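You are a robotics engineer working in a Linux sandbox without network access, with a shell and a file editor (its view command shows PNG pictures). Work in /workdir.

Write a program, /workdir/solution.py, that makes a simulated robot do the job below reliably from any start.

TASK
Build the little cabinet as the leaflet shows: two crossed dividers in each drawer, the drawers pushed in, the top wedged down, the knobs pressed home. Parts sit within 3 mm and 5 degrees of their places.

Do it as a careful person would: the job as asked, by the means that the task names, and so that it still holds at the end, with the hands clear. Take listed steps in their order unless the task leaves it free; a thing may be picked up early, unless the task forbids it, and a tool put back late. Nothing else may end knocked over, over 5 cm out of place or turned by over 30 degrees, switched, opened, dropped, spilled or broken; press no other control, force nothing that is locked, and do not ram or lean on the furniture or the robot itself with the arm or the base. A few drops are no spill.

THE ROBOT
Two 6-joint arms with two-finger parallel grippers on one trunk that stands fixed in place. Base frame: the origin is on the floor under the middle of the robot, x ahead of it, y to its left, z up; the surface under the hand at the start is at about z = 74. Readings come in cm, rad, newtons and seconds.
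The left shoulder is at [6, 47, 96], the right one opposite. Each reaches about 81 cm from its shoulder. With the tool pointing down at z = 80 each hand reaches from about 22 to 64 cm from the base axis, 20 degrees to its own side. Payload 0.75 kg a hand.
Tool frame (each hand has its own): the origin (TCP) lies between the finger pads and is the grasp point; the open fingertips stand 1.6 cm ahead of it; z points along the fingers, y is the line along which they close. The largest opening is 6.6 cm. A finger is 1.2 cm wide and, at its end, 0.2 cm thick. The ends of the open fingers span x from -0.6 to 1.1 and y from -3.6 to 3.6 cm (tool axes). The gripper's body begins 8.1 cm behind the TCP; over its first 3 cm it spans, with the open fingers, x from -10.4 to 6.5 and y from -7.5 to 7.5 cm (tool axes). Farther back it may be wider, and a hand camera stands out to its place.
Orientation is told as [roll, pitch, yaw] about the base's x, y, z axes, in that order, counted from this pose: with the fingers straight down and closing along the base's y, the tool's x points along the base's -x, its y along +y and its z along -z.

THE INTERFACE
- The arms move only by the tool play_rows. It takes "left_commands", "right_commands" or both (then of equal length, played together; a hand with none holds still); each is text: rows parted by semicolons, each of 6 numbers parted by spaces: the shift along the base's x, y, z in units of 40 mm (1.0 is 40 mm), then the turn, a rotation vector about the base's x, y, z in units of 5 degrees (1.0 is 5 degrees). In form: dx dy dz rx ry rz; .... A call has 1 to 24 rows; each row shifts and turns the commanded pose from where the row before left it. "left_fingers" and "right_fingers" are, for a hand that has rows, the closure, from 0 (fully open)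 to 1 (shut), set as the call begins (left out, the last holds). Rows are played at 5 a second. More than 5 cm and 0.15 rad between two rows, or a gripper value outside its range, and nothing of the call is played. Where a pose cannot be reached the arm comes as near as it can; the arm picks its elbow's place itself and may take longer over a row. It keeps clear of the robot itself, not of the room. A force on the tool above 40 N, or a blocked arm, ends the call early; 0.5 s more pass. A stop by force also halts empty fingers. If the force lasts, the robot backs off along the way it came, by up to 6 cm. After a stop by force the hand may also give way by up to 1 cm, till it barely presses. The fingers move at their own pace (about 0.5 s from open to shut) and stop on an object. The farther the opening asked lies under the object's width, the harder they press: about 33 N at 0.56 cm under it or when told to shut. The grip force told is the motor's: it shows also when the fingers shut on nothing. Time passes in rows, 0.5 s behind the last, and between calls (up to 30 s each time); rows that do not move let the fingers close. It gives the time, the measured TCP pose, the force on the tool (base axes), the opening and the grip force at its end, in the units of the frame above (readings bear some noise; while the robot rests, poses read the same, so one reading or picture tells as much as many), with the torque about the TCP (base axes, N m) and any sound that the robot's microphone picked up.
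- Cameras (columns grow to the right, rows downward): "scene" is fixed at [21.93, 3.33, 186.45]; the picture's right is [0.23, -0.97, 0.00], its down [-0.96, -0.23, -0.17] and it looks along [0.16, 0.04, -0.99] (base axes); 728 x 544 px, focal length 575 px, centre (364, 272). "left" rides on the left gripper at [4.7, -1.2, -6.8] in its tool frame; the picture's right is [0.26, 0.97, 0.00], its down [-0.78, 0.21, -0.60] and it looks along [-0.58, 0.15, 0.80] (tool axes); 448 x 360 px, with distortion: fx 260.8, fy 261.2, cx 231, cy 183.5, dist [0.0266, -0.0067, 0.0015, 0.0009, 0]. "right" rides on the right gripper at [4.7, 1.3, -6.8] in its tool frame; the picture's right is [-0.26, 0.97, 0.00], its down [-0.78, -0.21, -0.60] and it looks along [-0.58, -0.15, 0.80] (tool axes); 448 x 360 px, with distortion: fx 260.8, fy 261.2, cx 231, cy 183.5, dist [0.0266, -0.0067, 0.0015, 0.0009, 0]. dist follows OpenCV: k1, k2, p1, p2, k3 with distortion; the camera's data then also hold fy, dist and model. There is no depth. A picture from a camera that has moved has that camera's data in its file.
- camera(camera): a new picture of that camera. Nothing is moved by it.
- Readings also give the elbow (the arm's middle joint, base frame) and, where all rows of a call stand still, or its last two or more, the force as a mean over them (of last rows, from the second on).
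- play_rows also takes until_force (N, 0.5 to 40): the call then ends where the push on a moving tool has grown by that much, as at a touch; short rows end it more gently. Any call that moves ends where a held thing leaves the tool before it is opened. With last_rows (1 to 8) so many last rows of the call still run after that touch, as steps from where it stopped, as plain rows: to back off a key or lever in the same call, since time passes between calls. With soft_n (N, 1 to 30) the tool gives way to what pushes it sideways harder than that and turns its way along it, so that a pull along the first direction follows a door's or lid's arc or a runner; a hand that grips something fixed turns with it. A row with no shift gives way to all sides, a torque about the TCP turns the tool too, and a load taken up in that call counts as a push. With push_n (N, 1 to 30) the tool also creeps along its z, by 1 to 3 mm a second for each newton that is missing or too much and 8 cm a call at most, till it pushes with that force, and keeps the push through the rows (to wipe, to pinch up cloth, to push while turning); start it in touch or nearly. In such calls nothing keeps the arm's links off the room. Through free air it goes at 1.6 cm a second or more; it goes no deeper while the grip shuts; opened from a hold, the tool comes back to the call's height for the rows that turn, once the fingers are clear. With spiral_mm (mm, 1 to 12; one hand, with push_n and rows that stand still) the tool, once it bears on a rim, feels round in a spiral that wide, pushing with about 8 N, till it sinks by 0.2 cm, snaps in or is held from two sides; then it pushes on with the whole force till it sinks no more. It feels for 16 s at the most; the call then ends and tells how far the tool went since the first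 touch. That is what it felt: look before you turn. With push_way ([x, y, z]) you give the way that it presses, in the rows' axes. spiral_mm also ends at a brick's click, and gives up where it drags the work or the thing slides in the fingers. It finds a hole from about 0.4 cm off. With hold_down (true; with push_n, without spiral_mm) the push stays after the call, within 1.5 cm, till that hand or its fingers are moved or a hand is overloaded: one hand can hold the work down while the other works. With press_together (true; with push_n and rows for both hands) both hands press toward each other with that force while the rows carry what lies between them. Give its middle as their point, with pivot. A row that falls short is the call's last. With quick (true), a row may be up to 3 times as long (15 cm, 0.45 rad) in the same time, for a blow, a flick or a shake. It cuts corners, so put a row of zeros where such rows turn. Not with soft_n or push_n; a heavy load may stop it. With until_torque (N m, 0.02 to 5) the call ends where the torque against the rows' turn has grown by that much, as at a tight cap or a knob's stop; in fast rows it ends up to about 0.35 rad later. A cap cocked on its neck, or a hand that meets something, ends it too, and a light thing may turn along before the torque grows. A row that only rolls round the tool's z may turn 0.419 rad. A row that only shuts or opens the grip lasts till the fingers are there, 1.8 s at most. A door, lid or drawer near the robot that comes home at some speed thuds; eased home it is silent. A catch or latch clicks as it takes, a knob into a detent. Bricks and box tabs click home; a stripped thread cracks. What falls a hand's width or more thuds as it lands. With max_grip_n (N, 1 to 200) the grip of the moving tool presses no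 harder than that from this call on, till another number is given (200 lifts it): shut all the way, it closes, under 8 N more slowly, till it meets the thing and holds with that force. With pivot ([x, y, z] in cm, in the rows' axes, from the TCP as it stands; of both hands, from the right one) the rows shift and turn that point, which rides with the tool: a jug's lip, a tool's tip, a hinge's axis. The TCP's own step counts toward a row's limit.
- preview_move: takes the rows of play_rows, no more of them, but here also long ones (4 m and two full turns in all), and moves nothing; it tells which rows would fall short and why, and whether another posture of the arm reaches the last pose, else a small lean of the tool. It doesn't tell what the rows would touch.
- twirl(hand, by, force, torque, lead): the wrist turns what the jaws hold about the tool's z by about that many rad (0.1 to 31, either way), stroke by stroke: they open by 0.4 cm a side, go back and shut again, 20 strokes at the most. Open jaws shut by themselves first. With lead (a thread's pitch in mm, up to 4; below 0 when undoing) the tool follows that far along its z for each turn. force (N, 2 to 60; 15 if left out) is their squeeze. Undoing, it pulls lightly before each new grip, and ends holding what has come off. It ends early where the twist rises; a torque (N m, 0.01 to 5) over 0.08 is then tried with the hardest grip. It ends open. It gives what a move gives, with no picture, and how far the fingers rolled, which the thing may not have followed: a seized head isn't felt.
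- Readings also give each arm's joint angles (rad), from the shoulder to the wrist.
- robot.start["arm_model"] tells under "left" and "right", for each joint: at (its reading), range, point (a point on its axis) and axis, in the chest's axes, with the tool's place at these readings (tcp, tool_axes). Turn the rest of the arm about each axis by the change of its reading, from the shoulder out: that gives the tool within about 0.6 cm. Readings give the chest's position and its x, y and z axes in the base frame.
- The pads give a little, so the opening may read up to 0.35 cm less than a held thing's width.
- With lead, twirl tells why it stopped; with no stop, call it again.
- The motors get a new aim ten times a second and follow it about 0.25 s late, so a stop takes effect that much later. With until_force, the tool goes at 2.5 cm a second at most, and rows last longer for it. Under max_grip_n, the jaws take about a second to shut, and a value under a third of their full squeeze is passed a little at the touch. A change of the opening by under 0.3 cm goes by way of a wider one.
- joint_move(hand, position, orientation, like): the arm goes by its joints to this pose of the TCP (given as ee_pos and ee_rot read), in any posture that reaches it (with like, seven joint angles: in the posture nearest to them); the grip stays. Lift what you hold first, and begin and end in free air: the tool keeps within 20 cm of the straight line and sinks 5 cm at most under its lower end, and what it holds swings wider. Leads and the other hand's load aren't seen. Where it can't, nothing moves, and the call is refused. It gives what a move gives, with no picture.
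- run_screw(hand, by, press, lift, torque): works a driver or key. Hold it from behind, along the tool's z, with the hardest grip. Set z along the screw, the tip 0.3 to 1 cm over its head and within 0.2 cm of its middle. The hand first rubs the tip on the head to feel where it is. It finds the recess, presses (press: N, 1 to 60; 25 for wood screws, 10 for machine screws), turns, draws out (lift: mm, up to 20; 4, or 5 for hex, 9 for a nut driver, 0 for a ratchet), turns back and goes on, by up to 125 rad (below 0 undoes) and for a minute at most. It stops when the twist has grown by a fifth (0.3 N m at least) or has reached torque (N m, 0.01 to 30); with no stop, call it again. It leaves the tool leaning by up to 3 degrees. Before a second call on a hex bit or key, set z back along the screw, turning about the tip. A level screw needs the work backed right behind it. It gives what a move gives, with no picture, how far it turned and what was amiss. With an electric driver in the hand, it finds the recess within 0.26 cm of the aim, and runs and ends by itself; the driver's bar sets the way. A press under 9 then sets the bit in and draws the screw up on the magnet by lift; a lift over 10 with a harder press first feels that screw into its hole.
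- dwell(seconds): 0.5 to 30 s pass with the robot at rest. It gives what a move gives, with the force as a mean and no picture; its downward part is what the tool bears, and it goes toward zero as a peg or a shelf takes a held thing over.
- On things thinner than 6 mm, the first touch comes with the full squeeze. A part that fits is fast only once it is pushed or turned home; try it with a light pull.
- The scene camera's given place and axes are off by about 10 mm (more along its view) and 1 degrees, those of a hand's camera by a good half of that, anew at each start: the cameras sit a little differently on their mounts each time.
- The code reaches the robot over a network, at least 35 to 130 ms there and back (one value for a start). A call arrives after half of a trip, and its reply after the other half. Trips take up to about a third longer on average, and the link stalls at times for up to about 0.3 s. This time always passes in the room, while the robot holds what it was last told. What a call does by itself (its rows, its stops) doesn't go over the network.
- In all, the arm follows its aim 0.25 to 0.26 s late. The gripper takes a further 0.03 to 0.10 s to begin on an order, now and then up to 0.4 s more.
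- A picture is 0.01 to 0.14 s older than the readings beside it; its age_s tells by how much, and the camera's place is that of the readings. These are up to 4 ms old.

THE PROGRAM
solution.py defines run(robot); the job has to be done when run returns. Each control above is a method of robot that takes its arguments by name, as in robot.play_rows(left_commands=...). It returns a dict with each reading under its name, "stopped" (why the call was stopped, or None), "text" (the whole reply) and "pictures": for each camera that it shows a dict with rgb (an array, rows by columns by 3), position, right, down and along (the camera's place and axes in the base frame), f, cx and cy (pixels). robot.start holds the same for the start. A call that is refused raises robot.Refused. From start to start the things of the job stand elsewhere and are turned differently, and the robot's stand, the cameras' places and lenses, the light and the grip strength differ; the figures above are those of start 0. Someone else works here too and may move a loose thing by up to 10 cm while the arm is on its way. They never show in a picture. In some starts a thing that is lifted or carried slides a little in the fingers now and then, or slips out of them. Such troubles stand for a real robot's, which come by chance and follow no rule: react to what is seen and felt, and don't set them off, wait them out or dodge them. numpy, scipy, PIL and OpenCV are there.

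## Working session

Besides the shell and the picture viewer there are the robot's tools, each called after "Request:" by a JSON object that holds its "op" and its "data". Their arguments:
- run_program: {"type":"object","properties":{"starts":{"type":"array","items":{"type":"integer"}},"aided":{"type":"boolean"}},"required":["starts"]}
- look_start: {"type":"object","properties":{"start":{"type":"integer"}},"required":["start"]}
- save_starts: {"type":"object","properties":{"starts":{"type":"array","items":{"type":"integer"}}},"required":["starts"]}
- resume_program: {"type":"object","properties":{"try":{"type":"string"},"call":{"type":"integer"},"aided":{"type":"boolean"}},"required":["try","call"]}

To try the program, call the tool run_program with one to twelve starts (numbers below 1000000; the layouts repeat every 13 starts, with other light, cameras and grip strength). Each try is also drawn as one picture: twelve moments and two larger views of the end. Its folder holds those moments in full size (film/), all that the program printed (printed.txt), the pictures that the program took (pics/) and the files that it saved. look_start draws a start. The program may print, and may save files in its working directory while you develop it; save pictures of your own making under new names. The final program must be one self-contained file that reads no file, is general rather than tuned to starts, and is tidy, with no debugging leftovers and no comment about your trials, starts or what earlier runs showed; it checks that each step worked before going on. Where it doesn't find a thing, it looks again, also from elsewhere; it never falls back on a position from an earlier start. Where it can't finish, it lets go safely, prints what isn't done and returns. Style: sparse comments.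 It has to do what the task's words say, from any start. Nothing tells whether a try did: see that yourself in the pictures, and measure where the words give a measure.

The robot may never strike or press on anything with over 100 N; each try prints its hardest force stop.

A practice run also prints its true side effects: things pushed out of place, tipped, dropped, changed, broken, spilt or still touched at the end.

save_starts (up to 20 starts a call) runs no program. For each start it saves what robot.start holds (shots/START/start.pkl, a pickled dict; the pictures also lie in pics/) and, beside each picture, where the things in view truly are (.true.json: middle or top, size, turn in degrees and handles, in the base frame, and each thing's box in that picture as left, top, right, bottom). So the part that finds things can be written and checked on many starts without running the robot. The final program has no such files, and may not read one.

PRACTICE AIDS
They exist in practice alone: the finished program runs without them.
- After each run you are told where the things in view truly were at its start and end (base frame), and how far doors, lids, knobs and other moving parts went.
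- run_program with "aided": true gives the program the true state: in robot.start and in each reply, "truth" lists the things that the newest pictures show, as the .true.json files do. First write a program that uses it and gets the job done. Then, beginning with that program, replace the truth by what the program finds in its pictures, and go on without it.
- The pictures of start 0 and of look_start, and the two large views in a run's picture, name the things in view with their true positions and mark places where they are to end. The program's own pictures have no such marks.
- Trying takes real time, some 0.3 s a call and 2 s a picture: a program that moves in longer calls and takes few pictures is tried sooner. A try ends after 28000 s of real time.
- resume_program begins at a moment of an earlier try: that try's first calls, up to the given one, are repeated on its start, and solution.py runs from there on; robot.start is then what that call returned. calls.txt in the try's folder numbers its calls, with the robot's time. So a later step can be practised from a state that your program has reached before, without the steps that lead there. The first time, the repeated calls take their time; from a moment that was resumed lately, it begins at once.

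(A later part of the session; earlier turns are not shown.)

```bash
cd /workdir; cat src/a_geom.py src/b_kin.py src/c_shape.py src/d_parts.py
```

```text
import collections
import contextlib
import functools
import itertools
import math

import cv2
import numpy as np
from scipy.sparse.csgraph import dijkstra
from scipy.spatial import ConvexHull

# Lengths are in cm and angles in rad. A pose is a 4 x 4 matrix.

EX, EY, EZ = np.eye(3)
DEG = math.pi / 180
TOOL_DOWN = np.diag([-1.0, 1.0, -1.0])


def vec(*values):
    return np.array(values, float)


def unit(v):
    return v / np.linalg.norm(v)


def norm(v):
    return float(np.linalg.norm(v))


def wrap(angle, period=2 * math.pi):
    return (angle + period / 2) % period - period / 2


def rot(rotvec):
    return cv2.Rodrigues(np.asarray(rotvec, float).reshape(3, 1))[0]


def skew(v):
    return np.cross(np.eye(3), v)


def rotvec(R):
    w = 0.5 * vec(R[2, 1] - R[1, 2], R[0, 2] - R[2, 0], R[1, 0] - R[0, 1])
    sin, cos = norm(w), 0.5 * (np.trace(R) - 1)
    if sin < 1e-7:
        return w if cos > 0 else cv2.Rodrigues(np.ascontiguousarray(R))[0].ravel()
    return w * math.atan2(sin, cos) / sin


def pose(p=(0, 0, 0), R=None):
    T = np.eye(4)
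    T[:3, 3] = p
    if R is not None:
        T[:3, :3] = R
    return T


def flat(x, y, z, yaw=0.0):
    return pose((x, y, z), rot(EZ * yaw))


def inv(T):
    return pose(-T[:3, :3].T @ T[:3, 3], T[:3, :3].T)


def apply(T, points):
    return np.asarray(points, float) @ T[:3, :3].T + T[:3, 3]


def yaw_of(T):
    return math.atan2(T[1, 0], T[0, 0])


def tilt_of(T):
    return math.acos(np.clip(T[2, 2], -1, 1))


def moved(T, shift=(0, 0, 0), turn=(0, 0, 0), about=None):
    """T turned about a point (its origin if none is given) and shifted, in base axes."""
    R = rot(turn)
    c = T[:3, 3] if about is None else np.asarray(about, float)
    return pose(c + R @ (T[:3, 3] - c) + shift, R @ T[:3, :3])


def backed(T, distance):
    return T @ pose(-distance * EZ)


def between(A, B):
    """Shift and turn, in base axes, that lead from A to B."""
    return B[:3, 3] - A[:3, 3], rotvec(B[:3, :3] @ A[:3, :3].T)


def blend(A, B, share):
    shift, turn = between(A, B)
    return moved(A, shift * share, turn * share)


def from_rpy(rpy):
    return rot(EZ * rpy[2]) @ rot(EY * rpy[1]) @ rot(EX * rpy[0]) @ TOOL_DOWN


def to_rpy(R):
    M = R @ TOOL_DOWN
    return [math.atan2(M[2, 1], M[2, 2]), -math.asin(np.clip(M[2, 0], -1, 1)), math.atan2(M[1, 0], M[0, 0])]


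def tool_axes(heading, lean=0.0, roll=0.0):
    """Fingers down, then leant so that they point along the heading, then rolled about themselves."""
    return rot(EZ * heading) @ rot(-EY * lean) @ TOOL_DOWN @ rot(EZ * roll)
UPPER_ARM, UPPER_BEND, FOREARM, HAND_LENGTH = math.hypot(5.955, 30.0), math.atan2(5.955, 30.0), 30.0, 19.98
SHOULDER = {"left": vec(6, 47, 96), "right": vec(6, -47, 96)}
JOINT_LOW = vec(-1.9, -1.6, 0.52, -2.9, 0.16, -3.0)
JOINT_HIGH = vec(1.9, 1.17, 2.9, 2.9, 2.1, 3.0)


def forward(side, q):
    """Tool pose, and the point and axis of each joint."""
    R0 = rot(EZ * q[0])
    R1 = R0 @ rot(EY * (q[1] + UPPER_BEND))
    R2 = R0 @ rot(EY * (q[1] + q[2]))
    R3 = R2 @ rot(EZ * q[3])
    R4 = R3 @ rot(EY * q[4])
    shoulder = SHOULDER[side]
    elbow = shoulder + R1[:, 2] * UPPER_ARM
    wrist = elbow + R2[:, 2] * FOREARM
    T = pose(wrist + R4[:, 2] * HAND_LENGTH, R4 @ rot(EZ * q[5]))
    return (T, np.array([shoulder, shoulder, elbow, wrist, wrist, wrist]),
            np.array([EZ, R0[:, 1], R0[:, 1], R2[:, 2], R3[:, 1], R4[:, 2]]))


def inverse(side, T):
    """Joint angles, for one pose or for many, with the elbow up and the wrist bent down."""
    x, y, z = np.moveaxis(T[..., :3, 3] - HAND_LENGTH * T[..., :3, 2] - SHOULDER[side], -1, 0)
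    bend = np.arccos(np.clip((x * x + y * y + z * z - UPPER_ARM ** 2 - FOREARM ** 2) / (2 * UPPER_ARM * FOREARM), -1, 1))
    q0, q2 = np.arctan2(y, x), bend + UPPER_BEND
    q1 = (np.arctan2(np.hypot(x, y), z) - UPPER_BEND
          - np.arctan2(FOREARM * np.sin(bend), UPPER_ARM + FOREARM * np.cos(bend)))
    c0, s0, c, s = np.cos(q0), np.sin(q0), np.cos(q1 + q2), np.sin(q1 + q2)
    M = np.stack([c0 * c, s0 * c, -s, -s0, c0, 0 * c, c0 * s, s0 * s, c], -1).reshape(*q0.shape, 3, 3) @ T[..., :3, :3]
    return np.stack([q0, q1, q2, np.arctan2(M[..., 1, 2], M[..., 0, 2]), np.arccos(np.clip(M[..., 2, 2], -1, 1)),
                     np.arctan2(M[..., 2, 1], -M[..., 2, 0])], -1)


def strain(qs):
    """How near a run of postures, or each of many runs, comes to the joints' limits; infinite if it passes them."""
    margins = np.minimum(qs - JOINT_LOW, JOINT_HIGH - qs)
    possible = (margins.min((-2, -1)) > 0) & (np.ptp(qs, axis=-2).max(-1) < 1.5)
    return np.where(possible, np.exp(-np.abs(margins) / 0.12).sum(-1).max(-1), math.inf)


def jacobian(side, q):
    """Rows: shift of the TCP, then turn of the tool."""
    T, points, axes = forward(side, q)
    return np.vstack([np.cross(axes, T[:3, 3] - points).T, axes.T])
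def box_corners(xs, ys, zs):
    return np.array(list(itertools.product(xs, ys, zs)), float)


class Shape:
    """A rigid part: the edges that a camera can see, and the convex pieces that it fills."""

    def __init__(self, solids=(), cuts=(), lines=(), pieces=()):
        self.edges, self.pieces = list(lines), [np.array(p, float) for p in pieces]
        if len(solids):
            self._carve(np.array(solids, float).reshape(-1, 3, 2), np.array(cuts, float).reshape(-1, 3, 2))
        self.ends = np.array([e[:2] for e in self.edges], float).reshape(-1, 2, 3)
        self.normals = np.array([e[2:4] for e in self.edges], float).reshape(-1, 2, 3)
        self.convex = np.array([e[4] for e in self.edges], bool)
        self.smooth = np.array([len(e) > 5 for e in self.edges], bool)
        faces = [np.unique(np.round(ConvexHull(p).equations, 5), axis=0) for p in self.pieces]
        most = max(len(f) for f in faces)
        self.faces = np.array([np.resize(f, (most, 4)) for f in faces])
        self.corners = np.concatenate(self.pieces)
        self.low, self.high = self.corners.min(0), self.corners.max(0)
        self.middle, self.radius = (self.low + self.high) / 2, norm(self.high - self.low) / 2
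        self._skins = {}

    def _carve(self, solids, cuts):
        solids, cuts = np.sort(solids, 2), np.sort(cuts, 2)
        planes = [np.unique(np.round(np.concatenate([solids, cuts])[:, a], 6)) for a in range(3)]
        mid = np.stack(np.meshgrid(*[(p[1:] + p[:-1]) / 2 for p in planes], indexing="ij"), -1)
        full = np.zeros(mid.shape[:3], bool)
        for boxes, state in ((solids, True), (cuts, False)):
            for box in boxes:
                full[np.all((mid > box[:, 0]) & (mid < box[:, 1]), -1)] = state
        for a, b, c in ((0, 1, 2), (1, 2, 0), (2, 0, 1)):
            grid = np.pad(full.transpose(a, b, c), ((0, 0), (1, 1), (1, 1)))
            for j, k in itertools.product(range(len(planes[b])), range(len(planes[c]))):
                around = [tuple(cells.ravel()) for cells in grid[:, j:j + 2, k:k + 2]]
                first = 0
                for cells, run in itertools.groupby(around):
                    last = first + len(list(run))
                    if sum(cells) in (1, 3):
                        convex = sum(cells) == 1
                        odd = cells.index(convex)
                        ends = np.zeros((2, 3))
                        ends[:, a], ends[:, b], ends[:, c] = planes[a][[first, last]], planes[b][j], planes[c][k]
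                        out = 1 if convex else -1
                        self.edges.append((*ends, np.eye(3)[b] * out * (1 - 2 * (odd // 2)),
                                           np.eye(3)[c] * out * (1 - 2 * (odd % 2)), convex))
                    first = last
        left = full.copy()
        while left.any():
            low = np.argwhere(left)[0]
            high = low + 1
            for a in range(3):
                while high[a] < full.shape[a]:
                    high[a] += 1
                    if not full[tuple(map(slice, low, high))].all():
                        high[a] -= 1
                        break
            left[tuple(map(slice, low, high))] = False
            self.pieces.append(box_corners(*[(planes[a][low[a]], planes[a][high[a]]) for a in range(3)]))

    def samples(self, eye, step):
        """Points and directions along the edges that face the eye, about `step` rad apart as seen from it."""
        facing = np.einsum("eij,ej->ei", self.normals, eye - self.ends[:, 0]) > 0
        shown = np.where(self.convex, facing.any(1), facing.all(1)) & ~(self.smooth & facing.all(1))
        a, b = self.ends[shown, 0], self.ends[shown, 1]
        ra, rb = np.linalg.norm(a - eye, axis=1), np.linalg.norm(b - eye, axis=1)
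        angle = np.arccos(np.clip(np.sum((a - eye) * (b - eye), 1) / (ra * rb), -1, 1))
        total = np.floor(np.cumsum(angle / step) + 0.5).astype(int)
        count = np.diff(total, prepend=0)
        which = np.repeat(np.arange(len(a)), count)
        share = (np.arange(len(which)) - (total - count)[which] + 0.5) / count[which]
        share = share * ra[which] / (share * ra[which] + (1 - share) * rb[which])
        way = (b - a)[which]
        outline = (facing[shown, 0] != facing[shown, 1])[which]
        return a[which] + way * share[:, None], way / np.linalg.norm(way, axis=1, keepdims=True), outline

    def hides(self, eye, points, margin=-0.006):
        """Which points lie behind or within the shape, grown by the margin."""
        ray = points - eye
        length = np.linalg.norm(ray, axis=1)
        ahead = np.clip(ray @ (self.middle - eye) / length, 0, length)
        near = np.linalg.norm(eye + ray * (ahead / length)[:, None] - self.middle, axis=1) < self.radius + 1
        hidden = np.zeros(len(points), bool)
        if near.any():
            outside = (self.faces[..., :3] @ eye + self.faces[..., 3] - margin)[..., None]
            rate = self.faces[..., :3] @ ray[near].T
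            cross = -outside / np.where(np.abs(rate) < 1e-9, 1e-9, rate)
            enter = np.where(rate <= -1e-9, cross, -np.inf).max(1)
            leave = np.where(rate > -1e-9, cross, np.inf).min(1)
            hidden[near] = np.any((enter < leave) & (leave > 0) & (enter < 1 - 0.04 / length[near]), 0)
        return hidden

    def distance(self, points):
        """A lower bound of each point's distance; negative within."""
        return (self.faces[..., :3] @ points.T + self.faces[..., 3:]).max(1).min(0)

    def skin(self, step):
        """Points spread over the surface."""
        if step not in self._skins:
            points = []
            for piece in self.pieces:
                for a, b, c in piece[ConvexHull(piece).simplices]:
                    n = max(1, math.ceil(1.5 * max(norm(a - b), norm(b - c), norm(a - c)) / step))
                    i, j = np.nonzero(np.add.outer(np.arange(n + 1), np.arange(n + 1)) <= n)
                    points.append((np.outer(i, a) + np.outer(j, b) + np.outer(n - i - j, c)) / n)
            points = np.concatenate([self.corners] + points)
            points = points[self.distance(points) > -0.01]
            cells = np.unique(np.round(points / step), axis=0, return_index=True)[1]
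            self._skins[step] = np.concatenate([self.corners[ConvexHull(self.corners).vertices], points[cells]])
        return self._skins[step]


def convex_shape(points):
    points = np.array(points, float)
    hull = ConvexHull(points)
    lines = [(*points[np.delete(corners, k)], hull.equations[face, :3], hull.equations[other, :3], True)
             for face, corners in enumerate(hull.simplices) for k, other in enumerate(hull.neighbors[face])
             if other > face and hull.equations[face, :3] @ hull.equations[other, :3] < 0.9999]
    return Shape(lines=lines, pieces=[points])


def turned_shape(profile, count=20):
    """A body turned about x, seen by its outline, from the (x, radius) corners of its profile as x rises."""
    turns = np.arange(count + 1) * 2 * math.pi / count
    rims, facets = ([vec(0, math.cos(t), math.sin(t)) for t in turns + lag] for lag in (0, math.pi / count))
    steps = np.diff(profile, axis=0)
    slopes = steps / np.linalg.norm(steps, axis=1, keepdims=True)

    def at(i, k):
        return EX * profile[i][0] + rims[k] * profile[i][1]

    def normal(i, k):
        return facets[k % count] * slopes[i][0] - EX * slopes[i][1]
    lines, pieces = [], []
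    for i in range(1, len(profile) - 1):
        if slopes[i - 1][0] * slopes[i][1] < slopes[i - 1][1] * slopes[i][0]:
            lines += [(at(i, k), at(i, k + 1), normal(i - 1, k), normal(i, k), True, True) for k in range(count)]
    for i in np.nonzero(steps[:, 0] > 0)[0]:
        lines += [(at(i, k), at(i + 1, k), normal(i, k - 1), normal(i, k), True, True) for k in range(count)]
        pieces.append([at(j, k) for j in (i, i + 1) for k in range(count)])
    return Shape(lines=lines, pieces=pieces)
# The kit. Every part's axes are those of the finished cabinet: x from front to back, y to the left, z up.

TABLE = 74.0
FOOT_HEIGHT, SIDE_Y, SIDE_HEIGHT, TENON_DEPTH, TENON_TOP = 2.2, 7.2, 13.0, 1.5, 16.6
RUNNER_TOPS = (0.0, 4.6, 9.2)
GROOVE_X = 4.7
TOP_THICKNESS = 1.2
PEG_LENGTH, KNOB_HEIGHT, HOLE_HEIGHT = 1.05, 1.95, 1.9
DRAWER_HALF, DRAWER_HEIGHT, DRAWER_FLOOR, CROSSING_X = 4.85, 3.6, 0.55, 0.35


def mirrored(xs, ys, zs):
    return [(xs, ys, zs), (xs, (-ys[1], -ys[0]), zs)]


def peg_hole(middle, u, v, count=16):
    turn = np.arange(count + 1) * 2 * math.pi / count
    rim, out = middle + 0.47 * (np.outer(np.cos(turn), u) + np.outer(np.sin(turn), v)), np.cross(u, v)
    return [(a, b, out, out, True) for a, b in zip(rim, rim[1:])]


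def side_shape(sign):
    """The left (+1) or right (-1) side, about the middle of the shoulder that stands on the foot."""
    def inward(a, b):
        return -sign * a, -sign * b
    board = (-0.6, 0.6)
    return Shape([((-5.6, 5.6), board, (0, SIDE_HEIGHT)), ((-3, 3), board, (-TENON_DEPTH, 0)),
                  ((-2, 2), board, (0, TENON_TOP))]
                 + [((-5.4, 4.3), inward(0.6, 1.3), (z - 0.8, z)) for z in RUNNER_TOPS[1:]],
                 [((4.32, 5.06), inward(0.1, 1), (-1, 14)), ((-0.67, 0.67), (-1, 1), (14.1, 15.38))])


def drawer_shape():
    inside = (DRAWER_FLOOR, 4)
    return Shape([((-DRAWER_HALF, DRAWER_HALF), (-6.5, 6.5), (0, DRAWER_HEIGHT))],
                 [((-3.25, 3.95), (-5.6, 5.6), inside), ((-0.02, 0.72), (-5.9, 5.9), inside),
                  ((-3.55, 4.25), (-0.37, 0.37), inside)],
                 lines=peg_hole(vec(-DRAWER_HALF, 0, HOLE_HEIGHT), EZ, EY))


def finger_shape(sign):
    """One finger, about the place of its tip when the jaws are shut."""
    def at(x, y, z):
        return vec(x, sign * (y + 0.102 * (1.47 - z) + 0.016 * (x - 0.3)), z)
    inner = vec(0, -sign, -0.05)
    lines = [(at(-0.144, 0, 1.47), at(0.837, 0, 1.47), inner, inner, True),
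             (at(-0.144, 0, 1.47), at(-2.253, 0, -4.5), inner, inner, True),
             (at(0.216, 0, -0.312), at(-1.1, 0, -4), inner, inner, True),
             (at(0.216, 0, -0.312), at(0.921, 0, -4), inner, inner, True),
             (at(0.834, 0.178, 1.47), at(1.54, 1.3, -2), EX, EX, True)]
    tip = [at(x, y, 1.47) for x in (-0.144, 0.837) for y in (0, 0.178)]
    waist = [at(x, y, -2.4) for x in (-1.51, 1.62) for y in (0, 1.42)]
    root = [at(x, y, -7.6) for x in (-3.3, 2.3) for y in (0, 2.3)]
    return Shape(lines=lines, pieces=[tip + waist, waist + root])


FOOT = Shape([((-6.1, 6.1), (-9.8, 9.8), (-FOOT_HEIGHT, 0))], mirrored((-3.07, 3.07), (6.53, 7.87), (-1.7, 1)))
SIDES = {sign: side_shape(sign) for sign in (1, -1)}
BACK = Shape([((-0.3, 0.3), (-7, 7), (0, 12.9))])
TOP = Shape([((-6.1, 6.1), (-9.8, 9.8), (0, TOP_THICKNESS)), ((-0.8, 0.8), (-3.6, 3.6), (0, 4))],
            mirrored((-2.09, 2.09), (6.52, 7.88), (-1, 2)) + [((-1, 1), (-2.4, 2.4), (TOP_THICKNESS, 2.8))])
DRAWER = drawer_shape()
LONG_DIVIDER = Shape([((-0.3, 0.3), (-5.83, 5.83), (0, 3))], [((-1, 1), (-0.37, 0.37), (1.45, 4))])
SHORT_DIVIDER = Shape([((-0.3, 0.3), (-3.83, 3.83), (0, 3))], [((-1, 1), (-0.37, 0.37), (-1, 1.55))])
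PANEL_RACK = Shape([((-8, 8), (-8, 8), (0, 2.2))])
DIVIDER_RACK = Shape([((-13, 13), (-6.75, 6.75), (0, 1.6))])
KNOB_BLOCK = Shape([((-6.5, 6.5), (-2, 2), (0, 1.6))],
                   lines=[line for x in (-4.5, 0, 4.5) for line in peg_hole(vec(x, 0, 1.6), EX, EY)])
WEDGE = convex_shape([(x, y, z) for x, z in ((-2.3, 0), (-2.3, 1.29), (2.17, 0.85), (2.3, 0.72), (2.3, 0))
                      for y in (-0.6, 0.6)])
KNOB = turned_shape([(-KNOB_HEIGHT, 0), (-1.88, 0.6), (-1.68, 1.08), (-0.85, 1.1), (-0.55, 0.62), (-0.3, 0.62), (-0.12, 0.72),
                     (0, 0.72), (0, 0.385), (0.93, 0.385), (PEG_LENGTH, 0.28), (PEG_LENGTH, 0)])
FINGERS = {sign: finger_shape(sign) for sign in (1, -1)}
PALM = Shape(pieces=[box_corners((-3.3, 1.9), (-7.5, 7.5), (-10.5, -7.6)), box_corners((-3.6, 1.6), (-3, 3), (-22, -10)),
                     box_corners((-10.4, -3), (-2.4, 2.4), (-15.5, -8.1)), box_corners((1.9, 6.5), (-2.6, 2.6), (-10, -6.4))])
LIMB = Shape([((-3, 3), (-3.5, 3.5), (-2, 32))])
STAND = Shape([((-20, 18), (-70, 70), (60, 83.5)), ((-30, -14), (-70, 70), (60, 150))]
              + mirrored((-4, 16.5), (36.5, 57.5), (60, 86)) + mirrored((-1, 13), (40, 54), (60, 100)))


def resting(shape, turn=(0, 0, 0)):
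    """The pose in which a shape, so turned, rests on the table with its middle over the origin."""
    R = rot(turn)
    return pose(-(R @ shape.middle) * (1, 1, 0) + EZ * (TABLE - (shape.corners @ R[2]).min()), R)
```

```bash
cd /workdir; cat src/g_arm.py src/h_bench.py
```

```text
MOUNTS = {"left": pose((4.75, -1.25, -6.845), rot((-0.5442, -0.4183, 1.2642))),
          "right": pose((4.75, 1.25, -6.845), rot((-0.4491, -0.5826, 1.7588)))}
OPEN = 6.6
FINGER_TIP = vec(0.35, 0, 1.47)
# How far a joint stays off its command: per N m of the arm's weight, per N m of a push, and by its friction (rad).
SAG, GIVE = vec(2.85, 2.85, 2.85, 8.2, 6.7, 12) / 1000, vec(12, 4.5, 5, 24, 12, 40) / 1000
FRICTION, FRICTION_BY_LOAD = vec(5.5, 3.8, 7.2, 2.4, 1.5, 6) / 1000, vec(0, 1.2, 0, 1.9, 1.7, 0) / 1000
# Doubt about the joints' zeros, the shoulder's pose and the fingers' pose on the wrist.
ARM_DOUBT = np.diag(np.repeat([0.012, 0.04, 0.6, 0.006, 0.2, 0.008], 3) ** 2)
ARM_DRIFT = np.diag(np.repeat([0, 0.0004, 0.01, 0, 0.01, 0.0004], 3) ** 2)
READING_DOUBT = spread(0.02, 0.001)


class Arm:
    """Where an arm truly is, from its readings and the errors found in them so far."""

    def __init__(self, side):
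        self.side = side
        self.zero, self.base, self.tip = np.zeros(6), np.eye(4), np.eye(4)
        self.tool = Frame(np.eye(4), None, PALM)
        self.camera = Frame(MOUNTS[side], self.tool)
        self.fingers = [Frame(np.eye(4), self.tool, FINGERS[sign]) for sign in (1, -1)]
        self.limbs = [Frame(np.eye(4), None, LIMB), Frame(np.eye(4), None, LIMB)]
        self.body = [self.tool] + self.fingers + self.limbs
        self.q, self.angles, self.gap, self.trail = np.zeros(6), None, OPEN, []
        self.aim, self.bias, self.adrift = np.eye(4), np.zeros(6), False
        self.held, self.plan, self.home, self.load = None, None, None, 0.0

    def read(self, reply):
        self.q = inverse(self.side, pose(reply[self.side + "_ee_pos"], from_rpy(reply[self.side + "_ee_rot"])))
        self.angles, self.gap = list(reply[self.side + "_joint angles"]), reply[self.side + "_finger_gap"]
        self.refresh()

    def read_picture(self, picture):
        self.q = inverse(self.side, given_pose(picture) @ inv(MOUNTS[self.side]))
        self.refresh()

    def refresh(self):
        T, points, axes = forward(self.side, self.q + self.zero)
        self.tool.local = self.base @ T @ self.tip
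        for finger, sign in zip(self.fingers, (1, -1)):
            finger.local = pose((0, sign * self.gap / 2, 0))
        for limb, start, end in zip(self.limbs, points[1:3], points[2:4]):
            along = unit(end - start)
            limb.local = self.base @ pose(start, np.column_stack([np.cross(axes[1], along), axes[1], along]))

    def pose_at(self, q):
        return self.base @ forward(self.side, q + self.zero)[0] @ self.tip

    def joints(self, T):
        return inverse(self.side, inv(self.base) @ T @ inv(self.tip)) - self.zero

    def solve(self, T):
        """Joint readings that bring the tool to a pose; None if it is out of reach."""
        q = self.joints(T)
        return q if np.all(q > JOINT_LOW) and np.all(q < JOINT_HIGH) else None

    def reach(self, *poses):
        """For arrays of poses that follow one another: the runs of joint readings, and the strain of each run."""
        qs = self.joints(np.stack(np.broadcast_arrays(*poses), -3))
        return qs, strain(qs)

    @contextlib.contextmanager
    def imagined(self, q):
        now, self.q = self.q, q
        self.refresh()
        try:
            yield
        finally:
            self.q = now
            self.refresh()

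    def sensitivity(self):
        """How the tool's pose, in its own axes, changes with the arm's errors."""
        T = self.tool.local
        by_base = np.eye(6)
        by_base[:3, 3:] = -skew(T[:3, 3] - SHOULDER[self.side])
        moves = np.hstack([jacobian(self.side, self.q + self.zero), by_base])
        return np.hstack([np.kron(np.eye(2), T[:3, :3].T) @ moves, np.eye(6)])

    def nudge(self, change):
        self.zero = self.zero + change[:6]
        self.base = moved(np.eye(4), change[6:9], change[9:12], SHOULDER[self.side]) @ self.base
        self.tip = self.tip @ pose(change[12:15], rot(change[15:]))
        self.refresh()

    def command(self, q, sense, force=(0, 0, 0)):
        """The aim under which the joints rest at q, each having come in the given sense, and press with a force."""
        T, points, axes = forward(self.side, q)
        torque, push = np.zeros(6), 0.01 * np.cross(axes, apply(T, FINGER_TIP) - points) @ force
        for mass, place, last in ((1.19, points[2], 1), (1.05, apply(T, (-1.2, 0, -10.2)), 5), (self.load, T[:3, 3], 5)):
            arms = place - points
            torque += 0.0981 * mass * (arms[:, 0] * axes[:, 1] - arms[:, 1] * axes[:, 0]) * (np.arange(6) <= last)
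        return q + self.bias - SAG * torque + GIVE * push + sense * (FRICTION + FRICTION_BY_LOAD * np.abs(torque))

    def strength(self, q, way):
        """The force along a way beyond which the robot would take the arm for blocked."""
        give = self.command(q, 0, way) - self.command(q, 0)
        return min(0.112 / np.abs(give).max(), 7 / norm(jacobian(self.side, q)[:3] @ give))

    def cloud(self, qs, gap, cargo=()):
        """Points on the hand, the forearm and the cargo at each posture, and the radius that each stands for."""
        fingers = [FINGERS[sign].skin(0.7) + (0, sign * gap / 2, 0) for sign in (1, -1)]
        groups = fingers + [apply(T, shape.skin(1.2)) for shape, T in cargo] + [PALM.skin(1.8)]
        local = np.concatenate(groups)
        radii = np.concatenate([np.zeros(len(local) - len(groups[-1])), np.full(len(groups[-1]), 0.4), np.full(9, 4.0)])
        cloud = []
        for q in qs:
            T, points, _ = forward(self.side, q + self.zero)
            cloud.append(np.concatenate([apply(self.base @ T @ self.tip, local), np.linspace(points[2], points[3], 9)]))
        return np.array(cloud), radii


class Belief:
    """One Kalman filter over the arms' errors, the scene camera and the poses of the things."""

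    def __init__(self, arms):
        self.P, self.slots = np.zeros((0, 0)), {}
        self.owners = {arm.tool: arm for arm in arms}
        for arm in arms:
            self.reset(arm, ARM_DOUBT)

    def reset(self, key, covariance):
        if key not in self.slots:
            self.slots[key] = slice(len(self.P), len(self.P) + len(covariance))
            self.P = np.pad(self.P, (0, len(covariance)))
        s = self.slots[key]
        self.P[s], self.P[:, s] = 0, 0
        self.P[s, s] = covariance

    def loosen(self, key, covariance):
        self.P[self.slots[key], self.slots[key]] += covariance

    def movers(self, frames):
        """The uncertain frames that these ride on."""
        found = []
        for frame in frames:
            while frame is not None:
                if frame not in found and (frame in self.slots or frame in self.owners):
                    found.append(frame)
                frame = frame.parent
        return found

    def prior(self, frames):
        A, noise = np.zeros((6 * len(frames), len(self.P))), 1e-9 * np.eye(6 * len(frames))
        for k, frame in enumerate(frames):
            rows = slice(6 * k, 6 * k + 6)
            if frame in self.owners:
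                A[rows, self.slots[self.owners[frame]]] = self.owners[frame].sensitivity()
                noise[rows, rows] = READING_DOUBT
            else:
                A[rows, self.slots[frame]] = np.eye(6)
        return A, A @ self.P @ A.T + noise

    def absorb(self, fit):
        twist = np.concatenate([Frame(local).twist_to(frame.local) for frame, local in zip(fit.free, fit.origin)])
        fit.restore()
        A, prior = self.prior(fit.free)
        gain = np.linalg.solve(prior, A @ self.P).T
        change = gain @ twist
        self.P -= gain @ (prior - fit.covariance) @ gain.T
        self.P = (self.P + self.P.T) / 2
        for key, s in self.slots.items():
            key.nudge(change[s])
PARKED = {"left": pose((27, 56, 107), TOOL_DOWN), "right": pose((28, -52, 107), TOOL_DOWN)}
FAR = 3.0


class Trouble(Exception):
    """A step did not work; the job looks again and tries anew."""


def least_gap(cloud, radii, things, floor=True):
    """For each set of points, its least distance from the things and the table, up to FAR."""
    gaps = np.minimum((cloud[..., 2] - radii).min(1) - TABLE, FAR) if floor else np.full(len(cloud), FAR)
    low, high = (cloud - radii[:, None]).min(1) - FAR, (cloud + radii[:, None]).max(1) + FAR
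    for thing in things:
        T, shape = thing.T, thing.shape
        middle, half = apply(T, shape.middle), np.abs(T[:3, :3]) @ (shape.high - shape.middle)
        sets = np.nonzero(np.all((low < middle + half) & (high > middle - half), 1))[0]
        if len(sets):
            local = apply(inv(T), cloud[sets])
            beyond = np.abs(local - shape.middle) - (shape.high - shape.middle)
            apart = np.maximum(np.maximum(beyond[..., 0], beyond[..., 1]), beyond[..., 2])
            near = apart - radii < gaps[sets, None]
            if near.any():
                apart[near] = np.maximum(apart[near], shape.distance(local[near]))
            gaps[sets] = np.minimum(gaps[sets], (apart - radii).min(1))
    return gaps


def shortest_path(ends, batches, cost, passable):
    """Nodes that lead from one end to the other, with more batches of them taken as needed; None if none do."""
    nodes, known = list(ends), {}
    for batch in batches:
        nodes += batch
        costs = np.array([[cost(a, b) for b in nodes] for a in nodes])
        for _ in range(100):
            for (i, j), free in known.items():
                if not free:
                    costs[i, j] = costs[j, i] = 0
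            before = dijkstra(costs, indices=1, return_predecessors=True)[1]
            if before[0] < 0:
                break
            path = [0]
            while path[-1] != 1:
                path.append(before[path[-1]])
            for i, j in zip(path, path[1:]):
                if (i, j) not in known:
                    known[i, j] = passable(nodes[i], nodes[j])
                if not known[i, j]:
                    break
            else:
                return [nodes[i] for i in path]
    return None


def rows_between(a, b):
    """About how many rows a straight run of the joints takes."""
    d = b - a
    return max(math.hypot(55 * d[0], 45 * d[1] + 25 * d[2], 22 * d[2], 12 * d[3], 15 * d[4]) / 4.5,
               math.hypot(abs(d[0]) * 0.5 + abs(d[5]) + 0.7 * abs(d[3]), d[1] + d[2] + d[4]) / 0.15)


def eased(count):
    share = np.arange(1, count + 1) / count
    return 0.2 * share + 0.8 * share ** 2 * (3 - 2 * share)


def lying(T, shift, turn, rise=0.0, tilt=0.0):
    """Covariance, in a thing's own axes, of shifts and turns on the table."""
    return spread_about(pose(R=T[:3, :3].T), (shift, shift, rise), (tilt, tilt, turn))


class Bench:
    """The robot, what it believes about the table, and the means to look and to move."""

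    def __init__(self, robot):
        self.robot = robot
        self.left, self.right = self.arms = [Arm("left"), Arm("right")]
        self.belief = Belief(self.arms)
        self.things, self.spots, self.fixtures, self.table = [], [], [Frame(np.eye(4), None, STAND)], None
        self.scene_camera = Frame(given_pose(robot.start["pictures"]["scene"]))
        self.belief.reset(self.scene_camera, spread((0.8, 0.8, 1.3), 0.015))
        self.rng, self.snaps, self.fast = np.random.default_rng(0), 0, set()
        self.take(robot.start)

    def take(self, reply):
        for arm in self.arms:
            arm.read(reply)
        self.snaps += "snap" in reply["text"]
        return reply

    def other(self, arm):
        return self.right if arm is self.left else self.left

    def add(self, thing, covariance):
        self.things.append(thing)
        self.belief.reset(thing, covariance)

    # Looking

    def view(self, arm=None):
        name = "scene" if arm is None else arm.side
        picture = self.robot.camera(camera=name)["pictures"][name]
        if arm is None:
            return View(picture, self.scene_camera, self.left.body + self.right.body)
        arm.read_picture(picture)
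        self.belief.loosen(arm, ARM_DRIFT)
        return View(picture, arm.camera, arm.fingers + self.other(arm).body)

    def fit(self, views, skip=(), near=False):
        """The best match of all things in view, not yet believed."""
        shown = [thing for thing in self.things if not any(thing.rides_on(frame) for frame in skip)]
        counts = sum(np.bincount(Outline(view, shown, self.things, step=8).owner, minlength=len(shown))
                     for view in views)
        shown = [thing for thing, count in zip(shown, counts) if count > 3]
        free = self.belief.movers([view.frame for view in views] + shown)
        fit = Fit(views, shown, self.things, free, self.belief.prior(free)[1])
        doubt = 0 if near else fit.doubt()
        if doubt > 6:
            return fit.search(6, 8000)
        return fit.search(2, 1500) if doubt > 1.8 else fit.refine((4, 3, 2))

    def learn(self, views, near=False):
        """Updates the belief from the views; tells how well each thing in them matched."""
        for thing in self.things:
            if thing.parent is None:
                self.belief.loosen(thing, lying(thing.T, 0.006, 0.0006))
        fit = self.fit(views, near=near)
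        matches = {thing: fit.match(thing) for thing, (_, count) in fit.support.items() if count >= 8}
        poor = [thing for thing, share in matches.items() if share < 0.4]
        if poor and len(poor) < len(matches):
            fit.restore()
            fit = self.fit(views, poor, near)
        if fit.overall() > 0.5:
            self.belief.absorb(fit)
            return matches
        fit.restore()
        return dict.fromkeys(matches, 0.0)

    def look(self, *arms):
        self.views = [self.view(arm) for arm in arms]
        return self.learn(self.views)

    # Keeping clear

    def cargo(self, arm):
        back = inv(arm.tool.T)
        return [(thing.shape, back @ thing.T) for thing in self.things if thing.rides_on(arm.tool)]

    def obstacles(self, skip=()):
        return [thing for thing in self.things + self.spots + self.fixtures
                if not any(thing.rides_on(frame) for frame in skip)]

    def clearance(self, arm, qs, gap=None, cargo=(), skip=(), alone=False):
        """The least distance of the arm from everything else, at each posture."""
        cloud, radii = arm.cloud(qs, arm.gap if gap is None else gap, cargo)
        gaps = least_gap(cloud, radii, self.obstacles([arm.tool, *skip]))
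        return gaps if alone else np.minimum(gaps, least_gap(cloud, radii + 1.5, self.other(arm).body, False))

    def route(self, arm, goal, gap, margin=1.8, effort=7):
        """Postures that lead to the goal by straight runs of the joints; None if there is no way."""
        cargo, ends = self.cargo(arm), np.array([arm.q, goal])
        at_ends = np.minimum(self.clearance(arm, ends, gap, cargo) - 0.15, margin / 3)
        if at_ends[1] < -0.4:
            return None
        places = np.array([arm.pose_at(q)[:3, 3] for q in ends])
        upright = arm.held is not None and arm.held.shape is DRAWER

        def free(qs):
            poses = np.array([arm.pose_at(q) for q in qs])
            away = np.linalg.norm(poses[:, None, :3, 3] - places, axis=2)
            clear = self.clearance(arm, qs, gap, cargo) > np.minimum((at_ends + margin * away / 8).min(1), margin)
            return clear & ((poses @ arm.held.local)[:, 2, 2] > 0.85) if upright else clear

        def passable(a, b):
            qs = np.linspace(a, b, 3 + int(rows_between(a, b) * 2.5))
            return all(free(qs[k::3]).all() for k in (1, 2, 0))

        def kept(qs):
            qs = [q for q in qs if q is not None and np.all(q > JOINT_LOW) and np.all(q < JOINT_HIGH)]
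            return list(itertools.compress(qs, free(qs))) if qs else []

        def batches():
            yield []
            poses = [arm.pose_at(q) for q in ends]
            yield kept([arm.solve(moved(T, way)) for T in poses for way in (
                4 * EZ, 10 * EZ, 18 * EZ, vec(-3, 0, 4), vec(-4, 0, 16), -6 * T[:3, 2], -13 * T[:3, 2])]
                + [q - vec(0, lift, 0, 0, -lift * (q[4] < 1.6), 0) for q in ends for lift in (0.15, 0.35)])
            yield kept(arm.trail[-16:])
            for count in (10, 20, 30, 40):
                mixed = ends[0] + (ends[1] - ends[0]) * self.rng.uniform(size=(2 * count, 6))
                yield kept([arm.solve(moved(T, way)) for T in poses for way in self.rng.normal(5 * EZ, 4, (count // 2, 3))]
                           + list(self.rng.normal(mixed - vec(0, 0.35, 0, 0, 0, 0), vec(0.35, 0.3, 0.3, 0.2, 0.3, 0.2))))
        return shortest_path(ends, itertools.islice(batches(), effort), lambda a, b: rows_between(a, b) + 2, passable)

    # Moving

    def place_joints(self, arm, T):
        """Sets the commanded pose anew, wherever it was."""
        self.take(self.robot.joint_move(hand=arm.side, position=T[:3, 3].tolist(), orientation=to_rpy(T[:3, :3]),
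                                        like=arm.angles))
        arm.aim, arm.bias, arm.adrift = T, np.zeros(6), False

    def cast_off(self, *arms):
        """Notes that the robot has changed the arms' commanded poses to about where they are."""
        for arm in arms:
            arm.aim, arm.bias, arm.adrift = forward(arm.side, arm.q)[0], np.zeros(6), True

    def anchor(self):
        """In free air, makes the commanded poses known again."""
        for arm in self.arms:
            if arm.adrift:
                self.place_joints(arm, forward(arm.side, arm.command(arm.q, 0))[0])

    def play(self, arm, aims, gap=None):
        rows = []
        for q in aims:
            T = forward(arm.side, q)[0]
            shift, turn = between(arm.aim, T)
            count = 1 + int(max(norm(shift) / 4.9, norm(turn) / 0.148))
            rows += [" ".join(f"{v / count:.6f}" for v in (*(shift / 4), *(turn / DEG / 5)))] * count
            arm.aim = T
        fingers = {} if gap is None else {arm.side + "_fingers": float(np.clip(1 - gap / OPEN, 0, 1))}
        for first in range(0, len(rows), 24):
            reply = self.take(self.robot.play_rows(**{arm.side + "_commands": ";".join(rows[first:first + 24])}, **fingers))
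            if reply["stopped"]:
                self.cast_off(*self.arms)
                raise Trouble(f"the {arm.side} arm was stopped: {reply['stopped']}")

    def follow(self, arm, qs, gap=None, force=(0, 0, 0)):
        """Runs through the postures, one a row, making up for sag and friction."""
        at, aims = arm.q, []
        for q in qs:
            sense = np.clip((q - at) / 0.002, -1, 1)
            at = np.where(np.abs(sense) == 1, q, at)
            aims.append(arm.command(q, sense, force))
        self.play(arm, aims, gap)

    def travel(self, arm, goal, gap=None, make_room=True):
        """Goes to a posture by a free way; the other arm makes room if it must."""
        if goal is None:
            raise Trouble(f"the {arm.side} arm cannot reach")
        path = self.route(arm, goal, gap, effort=2)
        if path is None and make_room:
            self.park(self.other(arm))
        path = path or self.route(arm, goal, gap, effort=5) or self.route(arm, goal, gap, 1.0)
        if path is None:
            raise Trouble(f"the {arm.side} arm finds no free way")
        self.run_along(arm, path, gap)

    def run_along(self, arm, path, gap=None):
        arm.trail += path[:-1]
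        self.follow(arm, [a + (b - a) * share for a, b in zip(path, path[1:])
                          for share in eased(2 + int(1.3 * rows_between(a, b)))], gap)

    def park(self, arm):
        """Takes the arm out of the way; tells whether it moved."""
        goal = arm.solve(PARKED[arm.side])
        path = rows_between(arm.q, goal) > 1 and (self.route(arm, goal, None) or self.route(arm, goal, None, 1.0))
        if path:
            self.run_along(arm, path)
        return bool(path)

    def line(self, arm, start, end, step):
        shift, turn = between(start, end)
        count = 1 + int(max(norm(shift), 15 * norm(turn)) / step)
        qs = [arm.joints(blend(start, end, (k + 1) / count)) for k in range(count)]
        if np.any(np.array(qs) < JOINT_LOW - 0.15) or np.any(np.array(qs) > JOINT_HIGH + 0.08):
            raise Trouble(f"the {arm.side} arm cannot reach")
        return qs

    def slide(self, arm, T, step=1.2, gap=None, force=(0, 0, 0)):
        """Moves the tool straight to a pose; the fingers go first."""
        self.follow(arm, [arm.q] * (0 if gap is None else 2) + self.line(arm, arm.tool.T, T, step), gap, force)

    def settle(self, arm, T, tolerance=0.1, point=FINGER_TIP, tries=3):
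        """Corrects the tool in free air till a point on it is where it should be."""
        goal = arm.joints(T)
        for _ in range(tries):
            if norm(apply(T, point) - apply(arm.tool.T, point)) < tolerance:
                break
            moving = np.abs(goal - arm.q) > 0.002
            self.follow(arm, [goal])
            arm.bias += 0.3 * np.clip(goal - arm.q, -0.01, 0.01) * moving

    def rest(self, arm, gap=None, rows=2):
        """Stays where the arm is, without pressing, while the fingers move."""
        self.follow(arm, [arm.q] * rows, gap)
```

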